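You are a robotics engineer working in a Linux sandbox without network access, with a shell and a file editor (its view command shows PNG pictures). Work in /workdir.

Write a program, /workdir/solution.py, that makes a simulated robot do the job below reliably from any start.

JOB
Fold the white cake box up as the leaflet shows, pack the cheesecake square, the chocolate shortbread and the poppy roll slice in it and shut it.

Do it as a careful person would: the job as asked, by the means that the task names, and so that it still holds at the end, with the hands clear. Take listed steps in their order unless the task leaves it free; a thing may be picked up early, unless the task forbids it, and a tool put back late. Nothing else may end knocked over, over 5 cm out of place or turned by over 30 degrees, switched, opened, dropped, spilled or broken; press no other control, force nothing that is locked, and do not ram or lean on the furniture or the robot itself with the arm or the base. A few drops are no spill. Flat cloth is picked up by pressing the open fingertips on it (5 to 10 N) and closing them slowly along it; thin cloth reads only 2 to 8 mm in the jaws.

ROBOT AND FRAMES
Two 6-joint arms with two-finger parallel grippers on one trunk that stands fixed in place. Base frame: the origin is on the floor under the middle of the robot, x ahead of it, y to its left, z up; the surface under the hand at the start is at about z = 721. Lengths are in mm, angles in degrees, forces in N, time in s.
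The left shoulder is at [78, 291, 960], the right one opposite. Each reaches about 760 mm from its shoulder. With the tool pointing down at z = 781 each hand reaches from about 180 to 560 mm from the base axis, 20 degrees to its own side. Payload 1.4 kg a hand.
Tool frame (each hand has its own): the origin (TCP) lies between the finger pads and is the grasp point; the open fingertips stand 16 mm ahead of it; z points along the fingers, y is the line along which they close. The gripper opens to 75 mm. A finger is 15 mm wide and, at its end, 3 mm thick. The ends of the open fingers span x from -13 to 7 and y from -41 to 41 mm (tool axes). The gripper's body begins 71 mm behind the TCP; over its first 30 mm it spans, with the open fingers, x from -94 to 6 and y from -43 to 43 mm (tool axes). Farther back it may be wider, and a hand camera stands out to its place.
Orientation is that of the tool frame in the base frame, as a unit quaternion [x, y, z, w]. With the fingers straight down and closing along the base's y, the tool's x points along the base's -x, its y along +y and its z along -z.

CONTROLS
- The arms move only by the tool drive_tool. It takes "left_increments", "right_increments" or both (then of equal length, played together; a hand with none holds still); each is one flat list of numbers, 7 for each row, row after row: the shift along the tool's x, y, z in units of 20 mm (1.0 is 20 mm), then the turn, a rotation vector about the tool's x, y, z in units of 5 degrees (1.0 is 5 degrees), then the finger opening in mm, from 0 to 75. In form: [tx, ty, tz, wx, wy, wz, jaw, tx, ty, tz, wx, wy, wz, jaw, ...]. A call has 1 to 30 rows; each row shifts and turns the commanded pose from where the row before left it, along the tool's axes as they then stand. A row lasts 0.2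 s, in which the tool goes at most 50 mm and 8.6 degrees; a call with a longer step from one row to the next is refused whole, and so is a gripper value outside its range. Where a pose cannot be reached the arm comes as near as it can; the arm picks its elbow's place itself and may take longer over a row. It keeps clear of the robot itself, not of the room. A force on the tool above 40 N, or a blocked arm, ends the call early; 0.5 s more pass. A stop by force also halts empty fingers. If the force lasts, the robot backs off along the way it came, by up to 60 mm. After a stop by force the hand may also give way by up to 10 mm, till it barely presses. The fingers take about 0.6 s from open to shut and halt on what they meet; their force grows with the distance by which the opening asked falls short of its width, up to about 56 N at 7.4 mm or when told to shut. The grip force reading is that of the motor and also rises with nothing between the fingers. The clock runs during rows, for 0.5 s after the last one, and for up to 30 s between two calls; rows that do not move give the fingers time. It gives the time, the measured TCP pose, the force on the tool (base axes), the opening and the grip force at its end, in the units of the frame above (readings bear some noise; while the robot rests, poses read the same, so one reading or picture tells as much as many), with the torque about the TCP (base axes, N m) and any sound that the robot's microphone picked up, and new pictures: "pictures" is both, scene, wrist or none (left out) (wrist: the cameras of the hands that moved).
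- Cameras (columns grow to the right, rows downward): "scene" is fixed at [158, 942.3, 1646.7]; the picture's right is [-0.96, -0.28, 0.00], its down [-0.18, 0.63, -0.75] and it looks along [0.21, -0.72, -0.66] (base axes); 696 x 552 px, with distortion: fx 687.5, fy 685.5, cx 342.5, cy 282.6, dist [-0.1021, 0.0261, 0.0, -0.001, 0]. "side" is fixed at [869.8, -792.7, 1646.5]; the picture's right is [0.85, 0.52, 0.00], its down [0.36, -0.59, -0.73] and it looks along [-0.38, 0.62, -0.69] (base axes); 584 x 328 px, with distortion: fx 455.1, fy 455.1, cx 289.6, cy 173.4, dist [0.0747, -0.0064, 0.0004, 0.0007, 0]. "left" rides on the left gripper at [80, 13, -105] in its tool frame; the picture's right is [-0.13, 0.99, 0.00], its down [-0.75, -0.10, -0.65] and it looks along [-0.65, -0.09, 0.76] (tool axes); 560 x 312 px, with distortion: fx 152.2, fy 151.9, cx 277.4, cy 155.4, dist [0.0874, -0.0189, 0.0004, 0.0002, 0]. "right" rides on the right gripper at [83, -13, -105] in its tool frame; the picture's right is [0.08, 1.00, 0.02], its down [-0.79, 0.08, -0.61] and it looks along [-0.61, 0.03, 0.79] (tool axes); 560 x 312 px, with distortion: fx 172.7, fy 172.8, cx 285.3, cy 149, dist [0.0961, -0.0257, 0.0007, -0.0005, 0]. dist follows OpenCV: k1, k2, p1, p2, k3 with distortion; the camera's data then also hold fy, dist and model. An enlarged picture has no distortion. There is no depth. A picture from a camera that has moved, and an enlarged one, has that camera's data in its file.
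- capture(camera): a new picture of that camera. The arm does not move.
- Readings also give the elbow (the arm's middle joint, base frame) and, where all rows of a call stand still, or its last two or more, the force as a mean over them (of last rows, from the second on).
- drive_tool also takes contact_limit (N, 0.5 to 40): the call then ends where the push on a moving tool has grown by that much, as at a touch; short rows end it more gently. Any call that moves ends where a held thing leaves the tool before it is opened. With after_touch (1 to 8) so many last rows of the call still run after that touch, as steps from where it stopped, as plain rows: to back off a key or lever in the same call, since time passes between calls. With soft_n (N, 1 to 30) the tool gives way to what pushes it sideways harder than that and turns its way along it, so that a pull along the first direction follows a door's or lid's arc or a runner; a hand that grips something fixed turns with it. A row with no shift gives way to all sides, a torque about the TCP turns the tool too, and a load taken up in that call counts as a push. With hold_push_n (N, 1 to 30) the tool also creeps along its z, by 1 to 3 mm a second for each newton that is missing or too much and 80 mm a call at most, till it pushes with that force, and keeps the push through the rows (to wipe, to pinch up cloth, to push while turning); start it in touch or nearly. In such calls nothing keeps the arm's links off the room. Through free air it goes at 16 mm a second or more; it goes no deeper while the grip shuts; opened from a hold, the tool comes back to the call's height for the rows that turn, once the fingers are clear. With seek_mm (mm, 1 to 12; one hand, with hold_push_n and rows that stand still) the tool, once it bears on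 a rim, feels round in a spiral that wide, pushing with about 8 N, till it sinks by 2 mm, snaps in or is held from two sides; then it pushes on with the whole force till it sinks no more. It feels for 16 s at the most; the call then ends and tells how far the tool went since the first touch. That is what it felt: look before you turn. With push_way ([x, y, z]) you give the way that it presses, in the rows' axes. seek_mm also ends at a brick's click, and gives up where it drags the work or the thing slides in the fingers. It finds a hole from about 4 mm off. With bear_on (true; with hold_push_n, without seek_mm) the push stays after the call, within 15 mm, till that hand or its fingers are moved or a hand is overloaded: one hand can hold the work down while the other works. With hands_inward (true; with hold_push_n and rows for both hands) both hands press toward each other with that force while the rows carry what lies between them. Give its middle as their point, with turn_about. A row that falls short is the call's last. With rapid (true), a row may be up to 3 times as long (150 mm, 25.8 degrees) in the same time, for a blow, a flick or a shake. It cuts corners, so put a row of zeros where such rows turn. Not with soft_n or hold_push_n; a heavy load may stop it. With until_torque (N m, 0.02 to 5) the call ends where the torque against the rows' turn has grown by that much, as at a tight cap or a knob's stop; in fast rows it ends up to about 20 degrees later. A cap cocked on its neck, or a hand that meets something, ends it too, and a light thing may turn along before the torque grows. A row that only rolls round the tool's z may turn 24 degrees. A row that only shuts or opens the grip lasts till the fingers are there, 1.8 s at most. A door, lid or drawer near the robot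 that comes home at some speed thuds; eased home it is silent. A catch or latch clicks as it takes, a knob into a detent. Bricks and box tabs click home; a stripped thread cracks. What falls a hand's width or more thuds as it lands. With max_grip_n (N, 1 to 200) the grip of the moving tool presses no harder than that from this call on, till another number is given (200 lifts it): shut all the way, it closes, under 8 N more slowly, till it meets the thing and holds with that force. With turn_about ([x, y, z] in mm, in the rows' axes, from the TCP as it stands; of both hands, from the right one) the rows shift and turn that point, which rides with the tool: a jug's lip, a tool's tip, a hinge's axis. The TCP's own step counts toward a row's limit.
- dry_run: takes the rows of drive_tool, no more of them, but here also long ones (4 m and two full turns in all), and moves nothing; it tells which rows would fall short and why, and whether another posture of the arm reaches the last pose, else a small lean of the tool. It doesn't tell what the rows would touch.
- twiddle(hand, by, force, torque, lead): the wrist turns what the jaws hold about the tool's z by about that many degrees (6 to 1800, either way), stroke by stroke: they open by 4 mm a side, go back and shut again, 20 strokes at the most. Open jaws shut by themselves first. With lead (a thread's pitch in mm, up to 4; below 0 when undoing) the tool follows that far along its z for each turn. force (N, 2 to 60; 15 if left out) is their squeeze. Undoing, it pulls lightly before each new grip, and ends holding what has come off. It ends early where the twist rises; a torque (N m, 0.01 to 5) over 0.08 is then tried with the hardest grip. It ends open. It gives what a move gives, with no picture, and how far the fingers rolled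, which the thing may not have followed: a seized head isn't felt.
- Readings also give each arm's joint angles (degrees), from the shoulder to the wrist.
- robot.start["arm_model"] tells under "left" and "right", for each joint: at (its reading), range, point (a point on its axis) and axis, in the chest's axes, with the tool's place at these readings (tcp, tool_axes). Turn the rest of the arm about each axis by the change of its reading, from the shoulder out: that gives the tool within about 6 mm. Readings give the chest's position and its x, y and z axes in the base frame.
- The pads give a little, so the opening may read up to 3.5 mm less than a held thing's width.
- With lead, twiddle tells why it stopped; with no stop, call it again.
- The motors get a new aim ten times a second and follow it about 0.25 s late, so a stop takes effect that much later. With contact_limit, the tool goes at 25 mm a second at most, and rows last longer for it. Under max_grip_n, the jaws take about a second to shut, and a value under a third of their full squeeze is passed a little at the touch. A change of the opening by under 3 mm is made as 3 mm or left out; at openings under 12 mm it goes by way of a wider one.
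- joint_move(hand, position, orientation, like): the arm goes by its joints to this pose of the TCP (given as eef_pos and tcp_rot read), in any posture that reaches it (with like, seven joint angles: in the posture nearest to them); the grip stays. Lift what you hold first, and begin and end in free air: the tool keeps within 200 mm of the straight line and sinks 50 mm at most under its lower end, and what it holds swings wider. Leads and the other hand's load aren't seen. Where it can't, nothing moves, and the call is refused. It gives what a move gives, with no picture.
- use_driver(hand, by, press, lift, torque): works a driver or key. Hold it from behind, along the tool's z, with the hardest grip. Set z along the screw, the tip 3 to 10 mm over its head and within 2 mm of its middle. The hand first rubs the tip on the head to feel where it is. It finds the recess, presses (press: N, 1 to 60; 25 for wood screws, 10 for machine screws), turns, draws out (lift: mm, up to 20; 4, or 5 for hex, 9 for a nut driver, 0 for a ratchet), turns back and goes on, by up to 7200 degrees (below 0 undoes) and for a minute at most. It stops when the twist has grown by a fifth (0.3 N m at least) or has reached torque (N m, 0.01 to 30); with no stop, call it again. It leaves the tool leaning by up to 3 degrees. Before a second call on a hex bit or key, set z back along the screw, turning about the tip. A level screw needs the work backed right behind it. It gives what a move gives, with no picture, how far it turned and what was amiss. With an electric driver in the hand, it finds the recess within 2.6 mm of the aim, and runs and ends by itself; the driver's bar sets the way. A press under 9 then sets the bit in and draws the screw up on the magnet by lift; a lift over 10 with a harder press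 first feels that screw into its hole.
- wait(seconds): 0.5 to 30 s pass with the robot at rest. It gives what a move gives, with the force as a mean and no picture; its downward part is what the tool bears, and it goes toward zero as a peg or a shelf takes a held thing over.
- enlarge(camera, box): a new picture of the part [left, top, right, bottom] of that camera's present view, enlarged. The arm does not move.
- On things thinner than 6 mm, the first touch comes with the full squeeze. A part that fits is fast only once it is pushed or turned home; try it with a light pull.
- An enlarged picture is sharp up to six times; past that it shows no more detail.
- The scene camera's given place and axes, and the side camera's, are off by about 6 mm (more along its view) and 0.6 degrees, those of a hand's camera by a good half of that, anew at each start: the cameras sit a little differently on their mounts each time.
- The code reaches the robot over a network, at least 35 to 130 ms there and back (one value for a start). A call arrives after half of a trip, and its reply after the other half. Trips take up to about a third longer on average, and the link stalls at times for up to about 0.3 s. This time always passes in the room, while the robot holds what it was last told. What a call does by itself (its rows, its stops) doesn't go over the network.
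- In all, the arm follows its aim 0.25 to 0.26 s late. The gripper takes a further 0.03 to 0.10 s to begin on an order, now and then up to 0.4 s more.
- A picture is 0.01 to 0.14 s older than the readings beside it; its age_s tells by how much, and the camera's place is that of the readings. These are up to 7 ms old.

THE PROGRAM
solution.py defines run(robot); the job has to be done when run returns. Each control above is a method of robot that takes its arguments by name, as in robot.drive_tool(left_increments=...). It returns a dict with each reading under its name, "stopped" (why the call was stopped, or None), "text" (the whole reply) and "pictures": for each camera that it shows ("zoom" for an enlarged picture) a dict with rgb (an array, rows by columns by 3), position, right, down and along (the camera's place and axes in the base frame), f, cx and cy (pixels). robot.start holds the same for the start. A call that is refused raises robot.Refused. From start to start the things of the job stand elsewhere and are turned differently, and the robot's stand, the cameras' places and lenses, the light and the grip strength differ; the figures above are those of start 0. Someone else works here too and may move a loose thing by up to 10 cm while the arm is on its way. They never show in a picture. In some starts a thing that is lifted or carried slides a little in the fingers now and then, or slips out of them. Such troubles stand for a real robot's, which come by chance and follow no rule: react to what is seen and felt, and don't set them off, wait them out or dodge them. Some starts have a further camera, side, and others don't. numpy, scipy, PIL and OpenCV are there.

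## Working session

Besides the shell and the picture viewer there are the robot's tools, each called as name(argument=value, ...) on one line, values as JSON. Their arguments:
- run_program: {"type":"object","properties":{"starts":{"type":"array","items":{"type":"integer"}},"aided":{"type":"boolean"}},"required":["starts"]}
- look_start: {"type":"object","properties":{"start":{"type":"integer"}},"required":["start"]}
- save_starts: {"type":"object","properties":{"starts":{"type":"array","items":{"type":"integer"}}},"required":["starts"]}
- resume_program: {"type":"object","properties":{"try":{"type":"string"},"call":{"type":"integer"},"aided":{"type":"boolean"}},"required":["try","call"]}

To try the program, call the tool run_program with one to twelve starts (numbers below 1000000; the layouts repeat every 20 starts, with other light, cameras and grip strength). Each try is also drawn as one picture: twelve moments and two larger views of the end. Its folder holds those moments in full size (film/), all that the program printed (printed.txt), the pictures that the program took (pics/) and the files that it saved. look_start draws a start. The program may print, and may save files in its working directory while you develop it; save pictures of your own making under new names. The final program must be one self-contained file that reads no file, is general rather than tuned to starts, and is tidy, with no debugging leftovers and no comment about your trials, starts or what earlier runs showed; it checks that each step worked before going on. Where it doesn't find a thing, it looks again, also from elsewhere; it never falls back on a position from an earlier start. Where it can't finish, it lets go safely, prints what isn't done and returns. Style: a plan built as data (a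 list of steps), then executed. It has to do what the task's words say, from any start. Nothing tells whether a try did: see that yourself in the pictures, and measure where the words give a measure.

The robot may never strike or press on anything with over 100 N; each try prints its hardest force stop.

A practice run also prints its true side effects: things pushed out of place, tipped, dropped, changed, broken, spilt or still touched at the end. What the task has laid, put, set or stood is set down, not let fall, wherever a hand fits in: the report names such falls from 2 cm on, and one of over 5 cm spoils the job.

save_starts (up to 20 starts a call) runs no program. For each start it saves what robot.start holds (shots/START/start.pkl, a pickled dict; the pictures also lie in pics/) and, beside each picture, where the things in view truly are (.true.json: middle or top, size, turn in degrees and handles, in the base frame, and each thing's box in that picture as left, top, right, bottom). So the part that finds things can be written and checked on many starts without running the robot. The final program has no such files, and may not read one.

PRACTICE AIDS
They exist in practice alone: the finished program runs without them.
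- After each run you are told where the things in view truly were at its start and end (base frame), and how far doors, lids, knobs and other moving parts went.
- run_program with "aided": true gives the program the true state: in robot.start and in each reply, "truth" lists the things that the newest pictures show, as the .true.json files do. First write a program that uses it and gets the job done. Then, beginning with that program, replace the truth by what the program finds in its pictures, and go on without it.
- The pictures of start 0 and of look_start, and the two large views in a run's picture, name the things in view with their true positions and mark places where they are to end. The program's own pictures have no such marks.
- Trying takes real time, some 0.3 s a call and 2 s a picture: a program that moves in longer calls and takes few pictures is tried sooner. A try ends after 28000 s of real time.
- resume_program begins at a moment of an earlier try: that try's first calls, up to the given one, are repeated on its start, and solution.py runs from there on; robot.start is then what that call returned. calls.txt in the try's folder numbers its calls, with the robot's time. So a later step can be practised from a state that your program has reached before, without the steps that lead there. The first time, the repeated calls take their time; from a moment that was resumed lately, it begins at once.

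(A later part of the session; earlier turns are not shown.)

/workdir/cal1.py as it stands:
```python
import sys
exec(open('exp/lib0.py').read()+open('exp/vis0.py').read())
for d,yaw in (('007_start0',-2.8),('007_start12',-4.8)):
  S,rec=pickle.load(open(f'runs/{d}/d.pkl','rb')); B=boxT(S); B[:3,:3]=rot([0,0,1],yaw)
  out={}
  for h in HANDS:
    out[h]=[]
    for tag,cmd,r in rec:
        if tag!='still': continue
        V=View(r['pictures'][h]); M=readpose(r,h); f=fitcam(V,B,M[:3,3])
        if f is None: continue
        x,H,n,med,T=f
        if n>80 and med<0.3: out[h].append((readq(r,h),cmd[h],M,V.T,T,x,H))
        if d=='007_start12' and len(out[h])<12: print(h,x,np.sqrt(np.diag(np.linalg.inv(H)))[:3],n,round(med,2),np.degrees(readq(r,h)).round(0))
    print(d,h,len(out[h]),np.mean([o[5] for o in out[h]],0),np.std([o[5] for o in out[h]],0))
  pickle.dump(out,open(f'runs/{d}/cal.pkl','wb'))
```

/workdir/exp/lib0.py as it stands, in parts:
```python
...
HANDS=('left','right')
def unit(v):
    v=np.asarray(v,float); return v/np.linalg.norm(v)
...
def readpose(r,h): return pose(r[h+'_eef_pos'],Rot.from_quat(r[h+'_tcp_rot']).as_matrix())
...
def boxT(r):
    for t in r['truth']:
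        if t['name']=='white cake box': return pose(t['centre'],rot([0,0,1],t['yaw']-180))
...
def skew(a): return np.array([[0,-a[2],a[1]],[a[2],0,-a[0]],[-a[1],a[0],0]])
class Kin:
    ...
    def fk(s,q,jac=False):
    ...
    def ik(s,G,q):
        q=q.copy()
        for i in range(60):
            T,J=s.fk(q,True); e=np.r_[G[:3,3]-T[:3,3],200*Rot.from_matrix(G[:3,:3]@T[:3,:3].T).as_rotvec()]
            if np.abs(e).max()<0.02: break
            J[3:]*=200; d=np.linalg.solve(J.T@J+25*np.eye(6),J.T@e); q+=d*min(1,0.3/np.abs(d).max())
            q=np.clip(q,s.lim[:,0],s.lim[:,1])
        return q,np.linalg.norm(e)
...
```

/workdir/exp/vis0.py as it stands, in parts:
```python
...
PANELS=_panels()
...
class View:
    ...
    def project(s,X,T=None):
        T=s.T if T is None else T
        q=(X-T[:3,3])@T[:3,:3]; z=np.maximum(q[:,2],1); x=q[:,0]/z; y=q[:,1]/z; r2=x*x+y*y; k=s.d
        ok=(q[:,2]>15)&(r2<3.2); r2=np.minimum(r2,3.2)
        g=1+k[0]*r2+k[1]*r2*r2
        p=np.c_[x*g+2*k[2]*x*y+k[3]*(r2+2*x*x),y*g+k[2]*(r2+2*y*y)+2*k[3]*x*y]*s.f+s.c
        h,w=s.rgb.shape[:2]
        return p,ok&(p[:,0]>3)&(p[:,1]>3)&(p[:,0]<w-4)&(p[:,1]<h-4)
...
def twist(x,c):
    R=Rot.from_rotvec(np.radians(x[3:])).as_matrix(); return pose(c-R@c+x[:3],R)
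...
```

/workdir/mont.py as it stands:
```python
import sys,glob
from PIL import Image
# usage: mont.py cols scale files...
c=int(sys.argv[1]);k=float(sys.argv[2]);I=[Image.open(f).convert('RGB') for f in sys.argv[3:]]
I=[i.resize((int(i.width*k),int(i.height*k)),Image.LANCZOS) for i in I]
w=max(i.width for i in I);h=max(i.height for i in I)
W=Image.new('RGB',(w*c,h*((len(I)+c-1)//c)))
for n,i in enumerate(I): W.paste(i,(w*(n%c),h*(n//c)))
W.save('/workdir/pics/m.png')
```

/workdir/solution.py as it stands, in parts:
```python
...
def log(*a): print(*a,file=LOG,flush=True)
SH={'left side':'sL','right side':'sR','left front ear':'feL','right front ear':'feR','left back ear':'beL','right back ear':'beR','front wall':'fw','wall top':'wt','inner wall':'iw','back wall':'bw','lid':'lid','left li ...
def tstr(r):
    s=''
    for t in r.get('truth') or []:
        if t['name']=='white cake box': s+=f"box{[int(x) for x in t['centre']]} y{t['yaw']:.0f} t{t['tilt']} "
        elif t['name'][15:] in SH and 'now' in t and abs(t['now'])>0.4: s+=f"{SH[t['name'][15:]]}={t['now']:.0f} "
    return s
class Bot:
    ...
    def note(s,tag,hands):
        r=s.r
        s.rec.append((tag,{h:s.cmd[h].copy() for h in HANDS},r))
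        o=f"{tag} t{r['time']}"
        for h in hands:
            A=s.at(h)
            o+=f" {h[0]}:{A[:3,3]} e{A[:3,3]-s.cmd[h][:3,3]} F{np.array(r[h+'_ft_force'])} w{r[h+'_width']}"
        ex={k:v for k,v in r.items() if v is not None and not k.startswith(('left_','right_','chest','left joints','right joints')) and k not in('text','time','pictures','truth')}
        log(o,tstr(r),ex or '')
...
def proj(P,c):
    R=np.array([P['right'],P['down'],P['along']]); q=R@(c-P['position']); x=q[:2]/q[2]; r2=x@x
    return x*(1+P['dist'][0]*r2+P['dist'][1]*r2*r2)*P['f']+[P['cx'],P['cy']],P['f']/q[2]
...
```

```bash
cd /workdir; cat > cal2.py <<'E'
import sys
exec(open('exp/lib0.py').read()+open('exp/vis0.py').read())
np.set_printoptions(precision=2)
def adj(R,p,c):
    A=np.zeros((6,6)); A[:3,:3]=R; A[3:,3:]=R; A[:3,3:]=-skew(c-p)@R*np.pi/180; return A
for d in ('007_start0','007_start12'):
  S,rec=pickle.load(open(f'runs/{d}/d.pkl','rb')); B=boxT(S); out=pickle.load(open(f'runs/{d}/cal.pkl','rb'))
  for h in HANDS:
    K=Kin(S,h); rows=[]
    for q,cmd,M,Tc,T,x,H in out[h][:29]:
        _,J=K.fk(q,True); A=K.lastA; P=K.lastP; J=J.copy(); J[:3]*=np.pi/180; c=M[:3,3]
        ms=[(1,(P[1]+P[2])/2,1.3),(2,(P[2]+P[3])/2,0.9),(3,(P[3]+P[4])/2,.46),(4,P[5],.35),(5,(M@[-40,0,-90,1])[:3],.6)]
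        tau=np.array([sum(m*np.cross(p-P[i],[0,0,-9.81e-3])@A[i] for k,p,m in ms if k>=i) for i in range(6)])
        dq=K.ik(cmd,q)[0]-q
        blocks={'cam':(adj(M[:3,:3],Tc[:3,3],c),[3,3,3,.4,.4,.4]),'off':(J,[2]*6),'box':(adj(np.eye(3),B[:3,3],c),[.5,.5,.5,.02,.02,.3]),
          'base':(adj(np.eye(3),P[0],c),[3,3,3,.5,.5,.5]),'grav':(J*tau,[.2,.2,.2,1,1,1]),'back':(J*np.tanh(dq*400),[.3]*6),'gsign':(J*np.tanh(tau*10),[.3]*6),'scale':(J*(q-K.q0),[1]*6),
          'len':(np.r_[np.c_[unit(P[2]-P[1]),unit(P[3]-P[2])],np.zeros((3,2))],[2,2]),
          'harm':(np.c_[J*np.sin(q),J*np.cos(q)],[1]*12),'harm2':(np.c_[J*np.sin(2*q),J*np.cos(2*q)],[.5]*12)}
        C=np.linalg.inv(H)+np.diag([.2,.2,.2,.05,.05,.05])**2
        rows.append((blocks,x,np.linalg.cholesky(np.linalg.inv(C)).T))
    for use in ('','base','grav','back','gsign','scale','len','harm','harm2','grav back gsign','scale grav back gsign','harm grav back gsign','base grav back gsign scale len harm harm2'):
        names=['cam','off','box']+use.split()
        sig=np.hstack([rows[0][0][n][1] for n in names]); As=[np.hstack([b[n][0] for n in names]) for b,_,_ in rows]
        def sol(idx):
            A=np.vstack([rows[i][2]@As[i] for i in idx]); y=np.hstack([rows[i][2]@rows[i][1] for i in idx])
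            return np.linalg.solve(A.T@A+np.diag(1/sig**2),A.T@y)
        n=len(rows); E=np.array([rows[i][1]-As[i]@sol([j for j in range(n) if j!=i]) for i in range(n)])
        chi=np.mean([np.sum((rows[i][2]@E[i])**2) for i in range(n)])/6
        print(d[4:],h,use.ljust(24),'%.1f'%chi,np.sqrt((E**2).mean(0)))
        if use=='scale grav back gsign':
            p=sol(range(n)); keep={nm:p[6*i:6*i+6] for i,nm in enumerate(names)}
    print(keep)
E
python3 cal2.py | sed 's/array//g'
```

```text
start0 left                          6.6 [0.65 1.11 0.73 0.18 0.23 0.21]
start0 left base                     6.6 [0.64 1.12 0.73 0.19 0.24 0.21]
start0 left grav                     5.2 [0.64 1.08 0.69 0.18 0.2  0.21]
start0 left back                     3.4 [0.57 0.66 0.73 0.16 0.25 0.16]
start0 left gsign                    5.1 [0.61 1.08 0.73 0.17 0.2  0.21]
start0 left scale                    5.7 [0.69 1.08 0.74 0.17 0.23 0.21]
start0 left len                      6.6 [0.67 1.09 0.71 0.18 0.23 0.21]
start0 left harm                     5.8 [0.7  1.08 0.76 0.17 0.24 0.22]
start0 left harm2                    6.0 [0.73 1.08 0.75 0.17 0.25 0.22]
start0 left grav back gsign          1.5 [0.51 0.58 0.68 0.16 0.2  0.16]
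start0 left scale grav back gsign    1.5 [0.52 0.6  0.68 0.16 0.19 0.16]
start0 left harm grav back gsign     1.6 [0.52 0.58 0.69 0.16 0.21 0.16]
start0 left base grav back gsign scale len harm harm2 1.1 [0.47 0.61 0.71 0.15 0.2  0.16]
{'cam': ([-0.55, -2.87,  2.65,  0.03, -0.22,  0.34]), 'off': ([ 0.35, -0.66, -0.17, -0.1 ,  0.  , -4.97]), 'box': ([ 1.46, -1.22, -0.28,  0.03, -0.02,  0.34]), 'scale': ([ 0.01, -0.18,  0.12, -0.14,  0.64, -0.04]), 'grav': ([ 0.  ,  0.08,  0.05,  0.1 ,  0.8 , -0.14]), 'back': ([-0.17, -0.03, -0.02, -0.02, -0.08, -0.04]), 'gsign': ([ 0.  , -0.01, -0.  ,  0.16,  0.13, -0.12])}
start0 right                          8.8 [0.99 1.04 0.69 0.13 0.28 0.2 ]
start0 right base                     7.7 [0.82 1.09 0.73 0.14 0.31 0.18]
start0 right grav                     6.1 [0.83 0.93 0.56 0.15 0.23 0.19]
start0 right back                     4.5 [0.97 0.53 0.57 0.14 0.26 0.16]
start0 right gsign                    6.4 [0.91 0.97 0.56 0.13 0.23 0.2 ]
start0 right scale                    6.8 [1.04 0.86 0.55 0.13 0.25 0.22]
start0 right len                      7.9 [0.85 0.97 0.66 0.13 0.29 0.2 ]
start0 right harm                     6.9 [1.01 0.83 0.57 0.16 0.27 0.23]
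start0 right harm2                    7.1 [1.02 0.83 0.56 0.16 0.27 0.23]
start0 right grav back gsign          2.4 [0.77 0.43 0.47 0.13 0.22 0.15]
start0 right scale grav back gsign    2.4 [0.82 0.41 0.49 0.13 0.24 0.16]
start0 right harm grav back gsign     2.6 [0.83 0.41 0.51 0.13 0.25 0.16]
start0 right base grav back gsign scale len harm harm2 1.3 [0.64 0.36 0.54 0.09 0.21 0.14]
{'cam': ([ 0.38,  4.4 ,  0.84,  0.01, -0.19, -0.12]), 'off': ([ 0.21,  0.25,  0.44, -1.76, -0.08,  1.17]), 'box': ([-1.39, -1.8 ,  0.29, -0.05, -0.05, -0.18]), 'scale': ([ 0.17,  0.56, -0.06,  0.4 ,  0.83,  0.11]), 'grav': ([ 0.  , -0.05,  0.03,  0.53,  0.91, -0.07]), 'back': ([-0.2 , -0.03, -0.01, -0.01, -0.06, -0.07]), 'gsign': ([ 0.  ,  0.01,  0.01,  0.19,  0.15, -0.06])}
start12 left                          7.0 [0.67 1.2  0.83 0.25 0.24 0.21]
start12 left base                     7.1 [0.66 1.15 0.83 0.26 0.26 0.22]
start12 left grav                     5.6 [0.62 1.27 0.82 0.25 0.22 0.21]
start12 left back                     3.7 [0.61 1.08 0.73 0.22 0.26 0.17]
start12 left gsign                    5.3 [0.7  1.21 0.8  0.23 0.23 0.21]
start12 left scale                    5.5 [0.69 1.08 0.83 0.24 0.25 0.21]
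start12 left len                      6.6 [0.6  1.2  0.83 0.25 0.24 0.22]
start12 left harm                     5.2 [0.63 1.09 0.81 0.25 0.26 0.21]
start12 left harm2                    5.4 [0.63 1.08 0.79 0.24 0.27 0.22]
start12 left grav back gsign          1.8 [0.59 1.12 0.71 0.22 0.22 0.17]
start12 left scale grav back gsign    1.8 [0.54 1.12 0.69 0.22 0.21 0.16]
start12 left harm grav back gsign     1.8 [0.5  1.1  0.68 0.22 0.22 0.16]
start12 left base grav back gsign scale len harm harm2 1.7 [0.43 1.02 0.66 0.23 0.22 0.18]
{'cam': ([-0.38,  3.51, -0.87, -0.11, -0.04, -0.09]), 'off': ([-0.66, -1.11,  0.04,  0.25, -1.08, -1.19]), 'box': ([ 0.82, -0.62, -0.27,  0.04, -0.03, -0.23]), 'scale': ([-0.05, -0.32,  0.25,  0.1 , -0.04,  0.06]), 'grav': ([ 0.  ,  0.13,  0.02,  0.31, -0.42,  0.24]), 'back': ([-0.16, -0.06, -0.01, -0.02, -0.03, -0.04]), 'gsign': ([ 0.  , -0.02,  0.  ,  0.15,  0.19,  0.22])}
start12 right                          9.4 [0.89 1.07 0.7  0.2  0.41 0.27]
start12 right base                     8.5 [0.93 1.08 0.78 0.19 0.43 0.27]
start12 right grav                     6.9 [0.9  1.13 0.62 0.21 0.27 0.24]
start12 right back                     5.8 [0.84 0.8  0.6  0.2  0.4  0.19]
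start12 right gsign                    6.2 [0.9  1.09 0.59 0.19 0.28 0.23]
start12 right scale                    6.6 [1.   0.97 0.65 0.17 0.38 0.24]
start12 right len                      9.0 [0.86 1.05 0.6  0.19 0.4  0.27]
start12 right harm                     7.1 [0.98 1.01 0.58 0.16 0.39 0.25]
start12 right harm2                    7.0 [0.97 1.01 0.61 0.16 0.39 0.24]
start12 right grav back gsign          3.3 [0.83 0.79 0.63 0.19 0.3  0.18]
start12 right scale grav back gsign    3.4 [0.84 0.76 0.69 0.18 0.33 0.18]
start12 right harm grav back gsign     3.6 [0.84 0.77 0.68 0.17 0.35 0.19]
start12 right base grav back gsign scale len harm harm2 2.8 [0.84 0.81 0.68 0.16 0.31 0.17]
{'cam': ([ 0.15, -1.67, -0.29,  0.26, -0.01,  0.2 ]), 'off': ([-1.31, -0.17,  0.3 ,  1.54, -1.25,  0.84]), 'box': ([ 2.  ,  1.56, -0.13, -0.04, -0.02,  0.93]), 'scale': ([-0.32, -1.02,  0.  ,  0.42,  0.07,  0.17]), 'grav': ([ 0.  ,  0.11, -0.1 ,  0.5 , -0.58, -0.09]), 'back': ([-0.19, -0.06, -0.01, -0.  , -0.07, -0.04]), 'gsign': ([ 0.  , -0.  ,  0.01,  0.16,  0.04, -0.08])}
```

```bash
cd /workdir
cat > fing.py <<'E'
exec(open('exp/lib0.py').read()+open('exp/vis0.py').read())
CM={('007_start0','left'):[-0.55, -2.87,  2.65,  0.03, -0.22,  0.34],('007_start0','right'):[ 0.38,  4.4 ,  0.84,  0.01, -0.19, -0.12],('007_start12','left'):[-0.38,  3.51, -0.87, -0.11, -0.04, -0.09],('007_start12','right'):[ 0.15, -1.67, -0.29,  0.26, -0.01,  0.2 ]}
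rows=[]
for (d,h),x in CM.items():
    S,rec=pickle.load(open(f'runs/{d}/d.pkl','rb')); row=[]
    for k in (1,3):
        ims=[r['pictures'][h]['rgb'] for t,c,r in rec[k::6]]; r=rec[k][2]
        V=View(r['pictures'][h]); M=readpose(r,h); C=np.linalg.inv(M)@V.T; C=twist(np.array(x),C[:3,3])@C
        im=np.max(ims,0); c=V.project(np.array([[6,0,0.]]),C)[0][0].astype(int)
        big=cv2.resize(im[c[1]-25:c[1]+25,c[0]-70:c[0]+70],None,fx=6,fy=6,interpolation=cv2.INTER_CUBIC)
        w=r[h+'_width']/2
        for p in V.project(np.array([[x_,g*w,z] for g in(1,-1) for x_,z in ((6,16),(6,0),(6,-16),(-6,16))]),C)[0]:
            cv2.circle(big,tuple(((p-c+[70,25]+.5)*6).astype(int)),2,(255,0,0),-1)
        row.append(big)
    rows.append(np.hstack(row))
cv2.imwrite('pics/m.png',np.vstack(rows)[...,::-1])
E
python3 fing.py
```

```text
(no output)
```

View /workdir/pics/m.png

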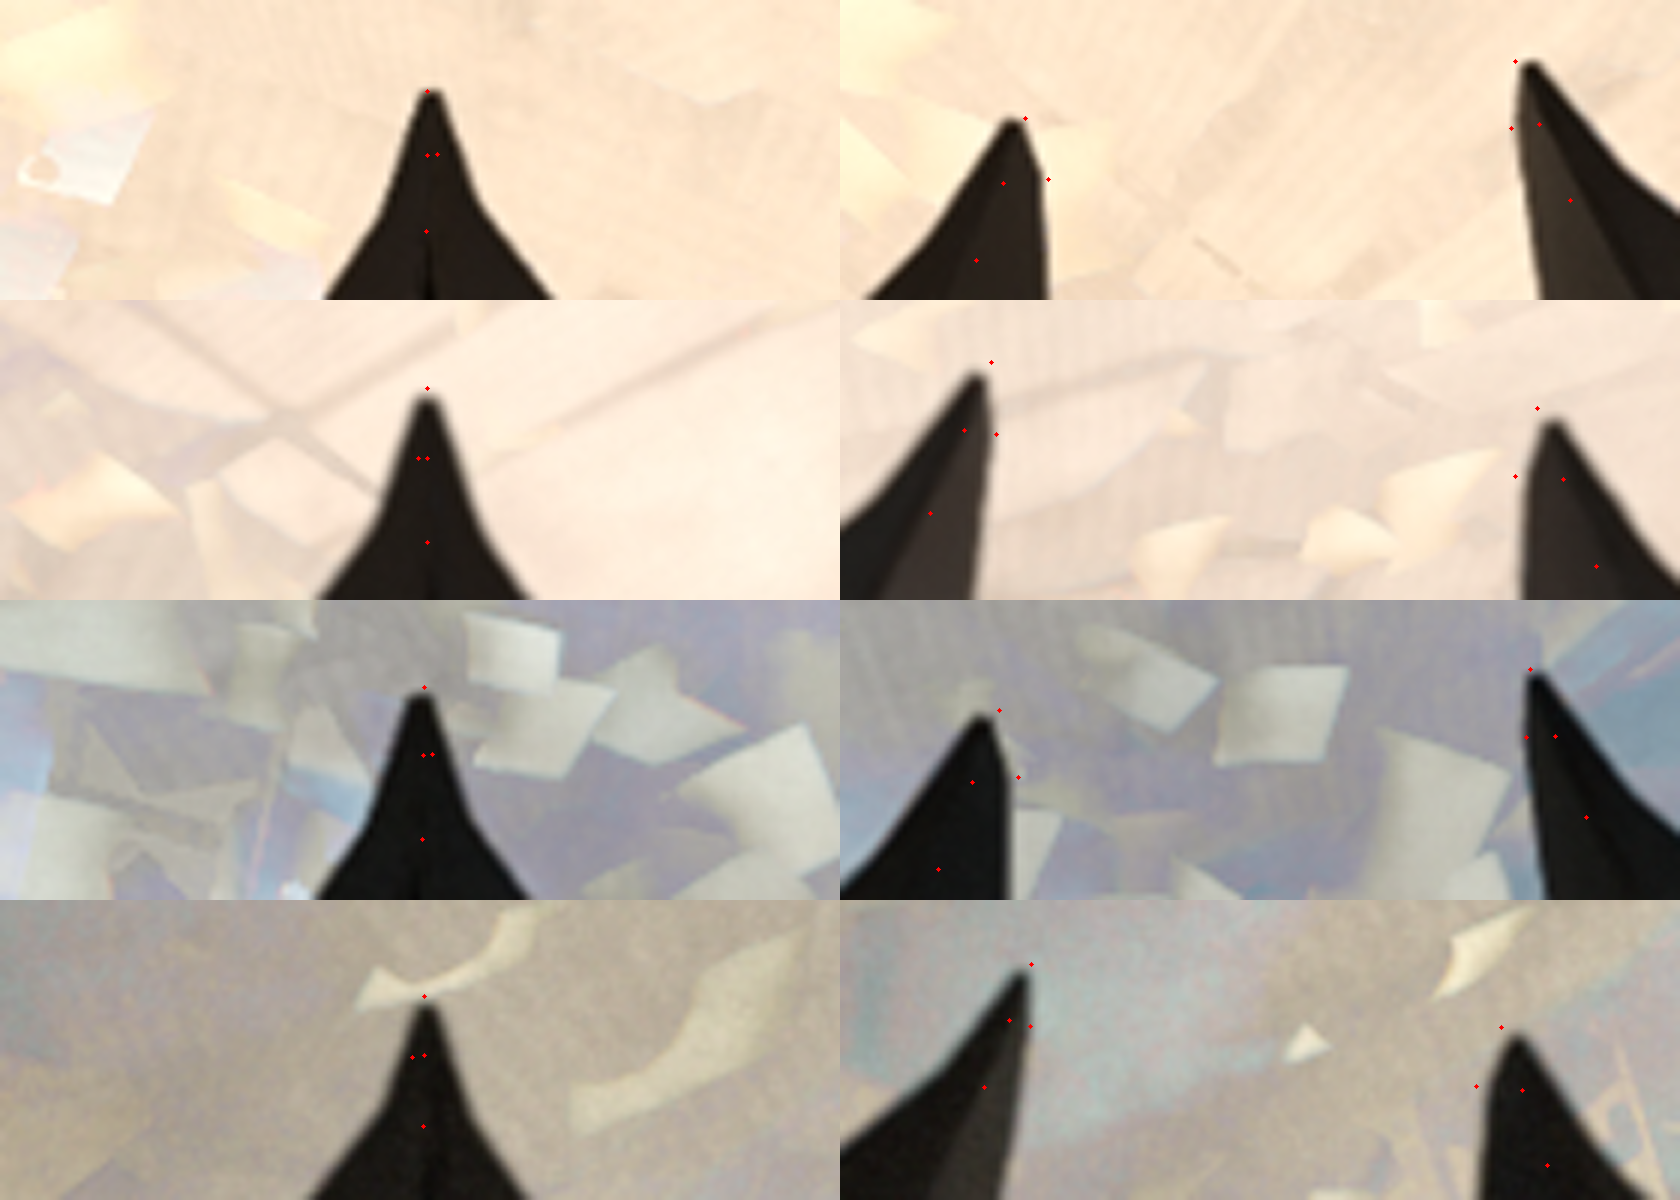

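```bash
cd /workdir; cat > src/10_geom.py <<'E'
import cv2
import numpy as np
from scipy.spatial.transform import Rotation

HANDS = ("left", "right")
X, Y, Z = np.eye(3)


# ---------------------------------------------------------------- geometry

def vec(*a):
    return np.array(a, float)


def unit(v):
    v = np.asarray(v, float)
    return v / np.linalg.norm(v)


def skew(a):
    return np.array([[0, -a[2], a[1]], [a[2], 0, -a[0]], [-a[1], a[0], 0]])


def rot(axis, deg):
    k, t = skew(unit(axis)), np.radians(deg)
    return np.eye(3) + np.sin(t) * k + (1 - np.cos(t)) * k @ k


def rotvec(R):
    w = vec(R[2, 1] - R[1, 2], R[0, 2] - R[2, 0], R[1, 0] - R[0, 1]) / 2
    s, c = np.linalg.norm(w), (np.trace(R) - 1) / 2
    if c < -0.99:
        return Rotation.from_matrix(R).as_rotvec()
    return w if s < 1e-9 else w * np.arctan2(s, c) / s


def turn(w):
    """Rotation matrix of a rotation vector in radians."""
    size = np.linalg.norm(w)
    return np.eye(3) if size < 1e-12 else rot(w, np.degrees(size))


def pose(p, R=np.eye(3)):
    T = np.eye(4)
    T[:3, :3], T[:3, 3] = R, p
    return T


def inv(T):
    return pose(-T[:3, :3].T @ T[:3, 3], T[:3, :3].T)


def apply(T, p):
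    return np.asarray(p, float) @ T[:3, :3].T + T[:3, 3]


def about(point, R):
    return pose(point - R @ point, R)


def twist(x, centre):
    """Shift x[:3] (mm) and turn x[3:] (degrees) about a centre."""
    return pose(x[:3]) @ about(centre, turn(np.radians(x[3:])))


def blend(A, B, s):
    w = rotvec(B[:3, :3] @ A[:3, :3].T)
    return pose(A[:3, 3] + s * (B[:3, 3] - A[:3, 3]), turn(s * w) @ A[:3, :3])


def apart(A, B):
    """Distance (mm) and angle (degrees) between two poses."""
    return (np.linalg.norm(A[:3, 3] - B[:3, 3]),
            np.degrees(np.linalg.norm(rotvec(B[:3, :3] @ A[:3, :3].T))))


def sind(deg):
    return np.sin(np.radians(deg))


def cosd(deg):
    return np.cos(np.radians(deg))


def heading(v):
    return np.degrees(np.arctan2(v[1], v[0]))


def wrap(deg, period=360):
    return (deg + period / 2) % period - period / 2


class Failure(Exception):
    """A step that cannot be carried out."""


E
cat > src/20_arm.py <<'E'
# ---------------------------------------------------------------- arms

TIP = vec(0, 0, 16)                                 # middle of the shut fingertips
JOINTS = [0, 1, 3, 4, 5, 6]                         # the readings hold one dummy joint
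STIFFNESS = vec(80, 80, 80, 10, 10, 10)             # N m / rad
STICTION = np.radians([.29, .66, .48, .46, .53, .44])
BACKLASH = np.radians(.18)
LINK_MASS = vec(0, 1.3, .9, .46, .35, .6)


class Arm:
    """Kinematics of one arm, with the errors between its readings and the truth."""

    # joint offsets (deg), camera shift (mm) and turn (deg), sag of joints 2 to 5 (deg / N m)
    PRIOR = np.r_[np.zeros(12), .09, .04, .35, .3]
    SPREAD = np.r_[1, 1, 1, 2, 2, 3.5, 3, 3, 3, .4, .4, .4, .05, .05, .25, .5]

    def __init__(self, start, name):
        model = start["arm_model"][name]
        chest = pose(start["chest position"], np.array(start["chest axes"]).T)
        self.name = name
        self.side = 1 if name == "left" else -1
        self.q0 = np.radians(np.array(model["at"])[JOINTS])
        self.low, self.high = np.radians(np.array(model["range"])[JOINTS]).T
        self.points = apply(chest, np.array(model["point"])[JOINTS])
        self.axes = np.array([chest[:3, :3] @ unit(a) for a in np.array(model["axis"])[JOINTS]])
        self.k1 = np.array([skew(a) for a in self.axes])
        self.k2 = self.k1 @ self.k1
        axes = Rotation.from_matrix(np.array(model["tool_axes"]).T).as_matrix()
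        self.tool0 = chest @ pose(model["tcp"], axes)
        self.errors = self.PRIOR.copy()
        self.way = np.zeros(6)
        self.q = self.q0.copy()
        self.read(start)
        self.command = self.fk(self.q)
        self.q_goal = self.q.copy()
        self.trim = np.zeros(6)
        self.lead = np.zeros(6)
        self.force = np.zeros(3)
        self.jaw = min(self.width, 75.)
        self.goal = self.pose

    def read(self, reply):
        q = np.radians(np.array(reply[self.name + "_joint angles"])[JOINTS])
        self.reading = pose(reply[self.name + "_eef_pos"],
                            Rotation.from_quat(reply[self.name + "_tcp_rot"]).as_matrix())
        T, J = self.jacobian(q)
        q = q + np.linalg.pinv(J[:3]) @ (self.reading[:3, 3] - T[:3, 3])
        self.way = np.clip(self.way + (q - self.q) / BACKLASH, -1, 1)
        self.q = q
        self.width = reply[self.name + "_width"]
        self.felt = np.array(reply[self.name + "_ft_force"])

    def links(self, q):
        """Tool pose, and a point and the axis of each joint."""
        d = (q - self.q0)[:, None, None]
        turns = np.eye(3) + np.sin(d) * self.k1 + (1 - np.cos(d)) * self.k2
        R, t = np.eye(3), np.zeros(3)
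        points, axes = np.empty((6, 3)), np.empty((6, 3))
        for i in range(6):
            points[i], axes[i] = R @ self.points[i] + t, R @ self.axes[i]
            R = R @ turns[i]
            t = points[i] - R @ self.points[i]
        return pose(t, R) @ self.tool0, points, axes

    def fk(self, q):
        return self.links(q)[0]

    def jacobian(self, q, at=np.zeros(3)):
        T, points, axes = self.links(q)
        return T, np.r_[np.cross(axes, apply(T, at) - points).T, axes.T]

    def weight(self, q):
        """Torque of gravity at each joint."""
        T, p, axes = self.links(q)
        centres = np.array([p[0], *(p[1:4] + p[2:5]) / 2, p[5], apply(T, [-40, 0, -90])])
        mass = np.cumsum(LINK_MASS[::-1])[::-1]
        lever = np.cumsum((LINK_MASS[:, None] * centres)[::-1], 0)[::-1] - mass[:, None] * p
        return 9.81e-3 * (lever[:, 0] * axes[:, 1] - lever[:, 1] * axes[:, 0])

    def bend(self, q, way=0., errors=None):
        """True joint angles less the read ones."""
        errors = self.errors if errors is None else errors
        load = self.weight(q)
        play = BACKLASH * np.clip(load / .05 - way, -1, 1)
        return np.radians(errors[:6] + np.r_[0, errors[12:16], 0] * load) + play

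    @property
    def pose(self):
        return self.fk(self.q + self.bend(self.q, self.way))

    def ik(self, goal, q):
        """Joint angles near q for a pose, and how far they miss it."""
        for _ in range(40):
            T, J = self.jacobian(q)
            e = np.r_[goal[:3, 3] - T[:3, 3], 200 * rotvec(goal[:3, :3] @ T[:3, :3].T)]
            if np.abs(e).max() < .02:
                break
            J[3:] *= 200
            step = np.linalg.solve(J.T @ J + 25 * np.eye(6), J.T @ e)
            new = np.clip(q + step * min(1, .4 / np.abs(step).max()), self.low, self.high)
            if np.abs(new - q).max() < 1e-5:
                break
            q = new
        return q, np.linalg.norm(e)

    def row(self, goal, jaw, force, friction):
        """The drive row that takes the hand to a true pose, where it pushes with a force."""
        q, miss = self.ik(goal, self.q_goal + self.bend(self.q_goal))
        if miss > 3:
            note("out of reach", self.name, round(miss), np.degrees(q))
        q = q - self.bend(q)
        self.lead = np.clip(self.lead + (q - self.q_goal) / np.radians(.15), -1, 1)
        self.q_goal, self.goal, self.force, self.jaw = q, goal, force, jaw
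        push = self.jacobian(q, TIP)[1][:3].T @ force / 1000 / STIFFNESS
        aim = q + push + self.trim + friction * STICTION * self.lead
        aim = np.clip(aim, self.low + .03, self.high - .03)
        command = self.fk(aim)
        step = inv(self.command) @ command
        self.command = command
        return [*step[:3, 3] / 20, *np.degrees(rotvec(step[:3, :3])) / 5, jaw]


class Rig:
    """Moves the two arms by true poses."""

    def __init__(self, robot):
        self.robot = robot
        self.reply = robot.start
        self.arms = {h: Arm(robot.start, h) for h in HANDS}

    def drive(self, paths, friction=.85):
        """Play {hand: [(pose, jaw, force), ...]}, one entry a row."""
        count = max(map(len, paths.values()))
        rows = {h: [self.arms[h].row(*p[min(i, len(p) - 1)], friction) for i in range(count)]
                for h, p in paths.items()}
        for i in range(0, count, 30):
            self.reply = self.robot.drive_tool(
                **{h + "_increments": [float(x) for r in rows[h][i:i + 30] for x in r] for h in rows})
            for arm in self.arms.values():
                arm.read(self.reply)
            trace(self, paths)

    def line(self, hand, goals, jaw=None, force=np.zeros(3), step=25., swing=5.):
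        """Rows along straight lines through the goals."""
        arm = self.arms[hand]
        poses, at = [], arm.goal
        for goal in goals:
            distance, angle = apart(at, goal)
            n = max(1, int(np.ceil(max(distance / step, angle / swing))))
            poses += [blend(at, goal, (k + 1) / n) for k in range(n)]
            at = goal
        rows, now = [], arm.force
        while poses or np.linalg.norm(force - now) > 1e-6:
            change = force - now
            now = now + change * min(1, 2.5 / (np.linalg.norm(change) + 1e-9))
            rows.append((poses.pop(0) if poses else at, arm.jaw if jaw is None else jaw, now))
        return rows

    def move(self, hand, *goals, friction=.85, **how):
        self.drive({hand: self.line(hand, goals, **how)}, friction)

    def settle(self, hand, tolerance=1., tries=3):
        """Take out what friction has left of the way to the goal."""
        arm = self.arms[hand]
        for _ in range(tries):
            if np.linalg.norm(apply(arm.pose, TIP) - apply(arm.goal, TIP)) < tolerance:
                break
            e = arm.q_goal + arm.bend(arm.q_goal) - arm.q - arm.bend(arm.q, arm.way)
            matters = np.abs(e) * np.linalg.norm(arm.jacobian(arm.q, TIP)[1][:3], axis=0) > .4
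            arm.trim = arm.trim + np.where(matters, e, 0)
            arm.lead = np.where(matters & (e * arm.lead < 0), .6 * np.sign(e), arm.lead)
            self.drive({hand: [(arm.goal, arm.jaw, arm.force)]})
        arm.trim = np.zeros(6)


E
cat > exp/dbg.py <<'E'
import pickle
np.set_printoptions(precision=1,suppress=True,linewidth=200)
LOG=open('log.txt','w')
def note(*a): print(*[np.round(x,1) if isinstance(x,float) else x for x in a],file=LOG,flush=True)
SH={'left side':'sL','right side':'sR','left front ear':'feL','right front ear':'feR','left back ear':'beL','right back ear':'beR','front wall':'fw','wall top':'wt','inner wall':'iw','back wall':'bw','lid':'lid','left lid wing':'wL','right lid wing':'wR','lid flap':'fl'}
def tstr(r):
    s=''
    for t in r.get('truth') or []:
        if t['name']=='white cake box': s+=f"box{[int(x) for x in t['centre']]} y{wrap(t['yaw']-180):.0f} t{t['tilt']} ".replace(', ',',')
        elif t['name'][15:] in SH and 'now' in t and abs(t['now'])>0.4: s+=f"{SH[t['name'][15:]]}={t['now']:.0f} "
    return s
DBG={'B':np.eye(4),'on':True}
def trace(rig,paths):
    r=rig.reply; o=f"  t{r['time']:.0f}"; Bi=inv(DBG['B'])
    f=lambda v:'['+' '.join('%.1f'%x for x in v)+']'
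    for h in paths:
        a=rig.arms[h]; p=apply(Bi@a.pose,TIP)
        o+=f" {h[0]}:{f(p)} e{f(p-apply(Bi@a.goal,TIP))} F{f(a.felt)} w{a.width:.0f}"
    ex={k:v for k,v in r.items() if v is not None and not k.startswith(('left_','right_','chest','left joints','right joints')) and k not in('text','time','pictures','truth')}
    if DBG['on'] or ex: note(o,tstr(r),ex or '')
def boxT(r):
    for t in r['truth']:
        if t['name']=='white cake box': return pose(t['centre'],rot([0,0,1],t['yaw']-180))
def _proj(P,c):
    R=np.array([P['right'],P['down'],P['along']]); q=R@(c-P['position']); x=q[:2]/q[2]; r2=x@x
    return x*(1+P['dist'][0]*r2+P['dist'][1]*r2*r2)*P['f']+[P['cx'],P['cy']],P['f']/q[2]
CAM={}
def shot(robot,c,half,cam='scene'):
    if cam not in CAM: CAM[cam]=robot.capture(camera=cam)['pictures'][cam]
    x,k=_proj(CAM[cam],apply(DBG['B'],c)); k*=half; H,W=CAM[cam]['rgb'].shape[:2]
    r=robot.enlarge(camera=cam,box=[max(0,int(x[0]-k*W/H)),max(0,int(x[1]-k)),min(W,int(x[0]+k*W/H)),min(H,int(x[1]+k))])
    note('   shot',tstr(r)); return r
E
cat > exp/phys.py <<'E'
def frame(z,x):
    z=unit(z); y=unit(np.cross(z,x)); return np.c_[np.cross(y,z),y,z]
DOWN=frame(-Z,-X)
def tip(p,R,pt=TIP): return DBG['B']@pose(np.array(p,float)-R@np.array(pt,float),R)
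def setup(robot):
    rig=Rig(robot)
    rig.arms['left'].errors[:6]=[-0.66,-1.11,0.04,0.25,-1.08,-1.19]; rig.arms['left'].errors[12:]=[.13,.02,.31,-.42]
    rig.arms['right'].errors[:6]=[-1.31,-0.17,0.3,1.54,-1.25,0.84]; rig.arms['right'].errors[12:]=[.11,-.1,.5,-.58]
    for a in rig.arms.values(): a.errors[1:3]-=.18; a.goal=a.pose
    DBG['B']=pose([369,17,722],rot(Z,-4.8))
    return rig
E
cat > exp/e3.py <<'E'
def run(robot):
    rig=setup(robot)
    Rr=rot(Z,30)@DOWN; Rl=rot(Z,0)@DOWN
    rig.move('left',tip([0,160,60],Rl),jaw=0); rig.settle('left')
    rig.move('right',tip([0,-75,20],Rr),jaw=75); rig.settle('right')
    rig.move('right',tip([0,-75,1],Rr),step=8)
    for f in (2,5): rig.move('right',tip([0,-75,1],Rr),force=-f*Z)
    rig.move('right',tip([-70,-75,1],Rr),force=vec(-2.5,0,-5),step=8)
    r=shot(robot,[0,0,0],200); DBG['B']=boxT(r)
    rig.move('right',rig.arms['right'].pose,force=-12*Z)
    note('far side')
    e=(6,0,16); v=65
    for lean in (0,):
        Rl=rot(Y,lean)@DOWN
        rig.move('left',tip([146,v,15],Rl,e)); rig.settle('left')
        rig.move('left',tip([146,v,-1],Rl,e),force=-1.5*Z,step=6)
        rig.move('left',tip([138,v,-1],Rl,e),force=vec(-5,0,-1.5),step=4)
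        rig.move('left',tip([138,v,-1],Rl,e),force=vec(-5,0,0),step=4)
        robot.enlarge(camera='left',box=[200,90,360,180])
        for a in (5,10,15,20,25,30,40,50,60):
            rig.move('left',tip([86+52*cosd(a),v,52*sind(a)-1],Rl,e),force=vec(-cosd(a),0,-sind(a))*(5 if a<25 else 2),step=4)
            if a in (10,20,40,60): robot.enlarge(camera='left',box=[200,90,360,180])
        rig.move('left',tip([150,v,40],Rl,e))
        shot(robot,[50,0,0],150)
E
cat src/10_geom.py src/20_arm.py exp/dbg.py exp/phys.py exp/e3.py > solution.py
```

```text
(no output)
```

run_program(starts=[12], aided=true)

```text
start 12: the program ran to its end; ended at 32 s after 37 calls; force stops 0; side effects: cake box is still touched; cake box back is still touched; picture: runs/008_start12/film.png
truly, at the start (base frame, mm): white cake box middle [369.0, 17.0, 722.0], turned 175.0 degrees; cheesecake square middle [599.0, 23.0, 734.0], turned -178.0 degrees; white cake box inside top [369.0, 16.0, 723.0], turned 175.0 degrees; chocolate shortbread middle [590.0, 114.0, 732.0], turned -84.0 degrees; poppy roll slice middle [575.0, -102.0, 732.0], turned -52.0 degrees; white cake box front wall middle [379.0, 132.0, 722.0], turned to -0.0 degrees (shut 90.0, open 0.0); white cake box wall top middle [381.0, 161.0, 722.0], turned to -0.0 degrees (shut 90.0, open 0.0); white cake box lid middle [350.0, -210.0, 722.0], turned to 0.0 degrees (shut 90.0, open 0.0); white cake box inner wall middle [384.0, 188.0, 722.0], turned to -0.0 degrees (shut 90.0, open 0.0); white cake box back wall middle [359.0, -98.0, 722.0], turned to -0.0 degrees (shut 90.0, open 0.0); white cake box right front ear middle [268.0, 142.0, 722.0], turned to -0.0 degrees (shut 90.0, open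 0.0); white cake box left lid wing middle [452.0, -222.0, 722.0], turned to 0.0 degrees (shut 90.0, open 0.0); white cake box right lid wing middle [247.0, -205.0, 722.0], turned to 0.0 degrees (shut 90.0, open 0.0); white cake box left front ear middle [490.0, 124.0, 722.0], turned to -0.0 degrees (shut 90.0, open 0.0); white cake box left back ear middle [471.0, -107.0, 722.0], turned to 0.0 degrees (shut 90.0, open 0.0); white cake box right back ear middle [248.0, -88.0, 722.0], turned to 0.0 degrees (shut 90.0, open 0.0)
truly, at the end (base frame, mm): white cake box middle [306.0, 21.0, 722.0], turned -180.0 degrees; cheesecake square middle [599.0, 23.0, 734.0], turned -178.0 degrees; white cake box inside top [306.0, 19.0, 723.0], turned -180.0 degrees; chocolate shortbread middle [590.0, 114.0, 732.0], turned -84.0 degrees; poppy roll slice middle [575.0, -102.0, 732.0], turned -52.0 degrees; white cake box back wall middle [306.0, -95.0, 722.0], turned to -0.0 degrees (shut 90.0, open 0.0); white cake box left side middle [418.0, 21.0, 722.0], turned to 0.8 degrees (shut 90.0, open 0.0); white cake box left front ear middle [417.0, 137.0, 722.0], turned to 0.0 degrees (shut 90.0, open 0.0); white cake box right back ear middle [194.0, -95.0, 722.0], turned to 0.0 degrees (shut 90.0, open 0.0); white cake box right side middle [193.0, 20.0, 722.0], turned to 0.0 degrees (shut 90.0, open 0.0); white cake box left back ear middle [418.0, -94.0, 722.0], turned to 0.0 degrees (shut 90.0, open 0.0); white cake box lid middle [306.0, -207.0, 722.0], turned to 0.0 degrees (shut 90.0, open 0.0); white cake box right lid wing middle [203.0, -211.0, 722.0], turned to 0.0 degrees (shut 90.0, open 0.0); white cake box front wall middle [305.0, 136.0, 722.0], turned to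 -0.0 degrees (shut 90.0, open 0.0); white cake box left lid wing middle [409.0, -211.0, 722.0], turned to 0.0 degrees (shut 90.0, open 0.0); white cake box wall top middle [305.0, 165.0, 722.0], turned to 0.0 degrees (shut 90.0, open 0.0)
truly, parts that move: white cake box front wall turns from 90 (shut) to 0 (open) degrees: -0 at the start, -0 to -0 on the way, -0 at the end; white cake box wall top turns from 90 (shut) to 0 (open) degrees: -0 at the start, -0 to -0 on the way, 0 at the end; white cake box lid turns from 90 (shut) to 0 (open) degrees: 0 at the start, 0 to 0 on the way, 0 at the end; white cake box inner wall turns from 90 (shut) to 0 (open) degrees: -0 at the start, -0 to -0 on the way, 0 at the end; white cake box back wall turns from 90 (shut) to 0 (open) degrees: -0 at the start, -0 to -0 on the way, -0 at the end; white cake box right front ear turns from 90 (shut) to 0 (open) degrees: -0 at the start, -0 to -0 on the way, -0 at the end; white cake box left lid wing turns from 90 (shut) to 0 (open) degrees: 0 at the start, 0 to 0 on the way, 0 at the end; white cake box right lid wing turns from 90 (shut) to 0 (open) degrees: 0 at the start, 0 to 0 on the way, 0 at the end
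```

```bash
cd /workdir; cat $(./last)log.txt; python3 mont.py 3 0.8 $(ls $(./last)pics/*zoom.png | tail -6|head -5)
```

```text
  t2 l:[1.5 155.8 58.2] e[1.5 -4.2 -1.8] F[2.3 -2.4 1.6] w0 box[369,17,722] y-5 t0  
  t3 l:[-1.6 161.0 57.9] e[-1.6 1.0 -2.1] F[1.5 -0.3 -0.5] w0 box[369,17,722] y-5 t0  
  t3 l:[-2.2 161.5 58.0] e[-2.2 1.5 -2.0] F[2.3 0.1 -1.3] w0 box[369,17,722] y-5 t0  
  t4 l:[-0.8 161.8 59.8] e[-0.8 1.8 -0.2] F[-2.0 0.9 -1.6] w0 box[369,17,722] y-5 t0  
  t6 r:[0.8 -76.2 20.3] e[0.8 -1.2 0.3] F[-4.8 -4.0 1.7] w75 box[369,17,722] y-5 t0  
  t7 r:[-0.4 -76.0 20.5] e[-0.4 -1.0 0.5] F[0.1 -0.9 0.0] w75 box[369,17,722] y-5 t0  
  t8 r:[-0.7 -74.6 20.5] e[-0.7 0.4 0.5] F[-3.2 -3.4 0.7] w75 box[369,17,722] y-5 t0  
  t9 r:[1.4 -72.7 2.8] e[1.4 2.3 1.8] F[0.0 0.0 1.7] w75 box[369,17,722] y-5 t0  
  t10 r:[-0.5 -74.6 -1.9] e[-0.5 0.4 -2.9] F[1.6 1.0 1.3] w75 box[369,17,722] y-5 t0  
  t11 r:[-0.3 -74.9 -2.7] e[-0.3 0.1 -3.7] F[-0.2 0.3 4.6] w75 box[369,17,722] y-5 t0  
  t13 r:[-73.2 -76.4 -0.7] e[-3.2 -1.4 -1.7] F[4.9 1.8 4.8] w75 box[313,22,722] y-3 t0  
   shot box[313,22,722] y-3 t0 
  t14 r:[-18.9 -75.7 -2.2] e[0.4 0.4 -1.5] F[-0.6 -2.8 10.1] w75 box[313,22,722] y-3 t0  
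far side
  t16 l:[154.7 65.7 17.2] e[2.7 0.7 2.2] F[-10.4 5.6 1.4] w0 box[313,22,722] y-3 t0  
  t17 l:[150.3 66.7 9.6] e[-1.7 1.7 -5.4] F[6.3 -2.9 -1.5] w0 box[313,22,722] y-3 t0  
  t18 l:[151.5 65.5 15.8] e[-0.5 0.5 0.8] F[-6.2 4.7 -1.1] w0 box[313,22,722] y-3 t0  
  t18 l:[152.3 65.2 13.4] e[0.3 0.2 -1.6] F[11.7 -6.4 -1.9] w0 box[313,22,722] y-3 t0  
  t20 l:[151.8 65.3 -1.4] e[-0.2 0.3 -0.4] F[-0.2 0.0 1.4] w0 box[313,22,722] y-3 t0  
  t21 l:[134.5 67.8 -2.8] e[-9.5 2.8 -1.8] F[10.6 -3.5 0.6] w0 box[310,21,722] y-1 t0  
  t22 l:[133.9 68.2 -2.7] e[-10.1 3.2 -1.7] F[3.8 1.8 -1.4] w0 box[309,21,722] y-1 t0  
  t23 l:[132.3 68.6 -2.5] e[-11.6 3.6 -6.1] F[8.8 -2.4 -1.7] w0 box[308,21,722] y-1 t0  
  t24 l:[129.9 69.6 -0.2] e[-13.3 4.6 -8.2] F[7.8 -1.7 -3.1] w0 box[306,21,722] y0 t0 sL=1  
  t24 l:[110.2 72.7 3.8] e[-32.0 7.7 -8.7] F[7.7 -2.8 -2.1] w0 box[306,21,722] y0 t0 sL=1  
  t26 l:[103.1 73.9 5.1] e[-37.7 8.9 -11.7] F[3.7 -2.0 -1.6] w0 box[306,21,722] y0 t0 sL=1  
  t26 l:[116.2 67.9 13.4] e[-22.9 2.9 -7.6] F[5.1 -3.1 -1.9] w0 box[306,21,722] y0 t0 sL=1  
  t27 l:[117.2 67.4 16.9] e[-19.9 2.4 -8.1] F[10.5 -5.8 -3.0] w0 box[306,21,722] y0 t0 sL=1  
  t29 l:[115.6 67.9 24.1] e[-16.2 2.9 -8.3] F[5.6 -3.2 -1.6] w0 box[306,21,722] y0 t0 sL=1  
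  t30 l:[112.3 66.9 29.7] e[-13.2 1.9 -9.2] F[4.5 -1.8 -0.9] w0 box[306,21,722] y0 t0 sL=1  
  t31 l:[106.7 67.3 35.0] e[-11.3 2.3 -9.1] F[7.2 -3.5 -1.8] w0 box[306,21,722] y0 t0 sL=1  
  t32 l:[153.6 60.1 41.3] e[-2.4 -4.9 1.3] F[-10.9 4.8 0.8] w0 box[306,21,722] y0 t0 sL=1  
   shot box[306,21,722] y0 t0 sL=1 
```

View /workdir/pics/m.png

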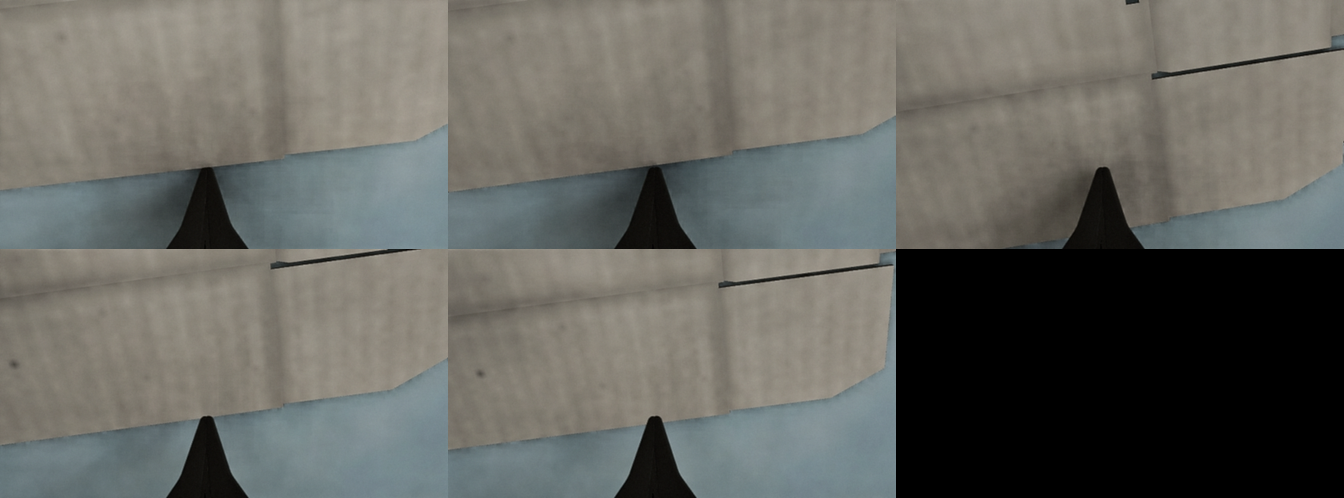

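```bash
cd /workdir; cat > exp/e4.py <<'E'
def run(robot):
    rig=setup(robot)
    Rr=rot(Z,30)@DOWN
    rig.move('right',tip([0,-45,20],Rr),jaw=75)
    rig.move('right',tip([0,-45,0],Rr),step=8)
    rig.move('right',tip([0,-45,0],Rr),force=-14*Z)
    for lean in (20,35,50):
        note('lean',lean)
        Rl=rot(X,-lean)@DOWN; e=(0,10,16); u=0
        DBG['B']=boxT(rig.reply)
        rig.move('left',tip([u,207,15],Rl,e),jaw=20)
        rig.move('left',tip([u,207,-2],Rl,e),step=6)
        rig.move('left',tip([u,207,-2],Rl,e),force=-2*Z,step=6)
        rig.move('left',tip([u,196,-2],Rl,e),force=vec(0,-2,-2),step=4)
        rig.move('left',tip([u,196,-2],Rl,e),force=vec(0,-4,-2),step=4)
        rig.move('left',tip([u,196,-2],Rl,e),force=vec(0,-6,-2),step=4)
        robot.enlarge(camera='left',box=[230,110,330,166])
        r=shot(robot,[0,190,10],70)
        if 'iw=' not in tstr(r):
          rig.move('left',tip([u,196,-2],Rl,e),force=vec(0,-5,0),step=4)
          rig.move('left',tip([u,195,8],Rl,e),force=vec(0,-4,0),step=4)
          rig.move('left',tip([u,193,16],Rl,e),force=vec(0,-2,0),step=4)
        robot.enlarge(camera='left',box=[230,110,330,166])
        shot(robot,[0,190,10],70)
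        rig.move('left',tip([u,215,25],Rl,e))
        shot(robot,[0,150,0],120)
E
cat src/10_geom.py src/20_arm.py exp/dbg.py exp/phys.py exp/e4.py > solution.py
```

```text
(no output)
```

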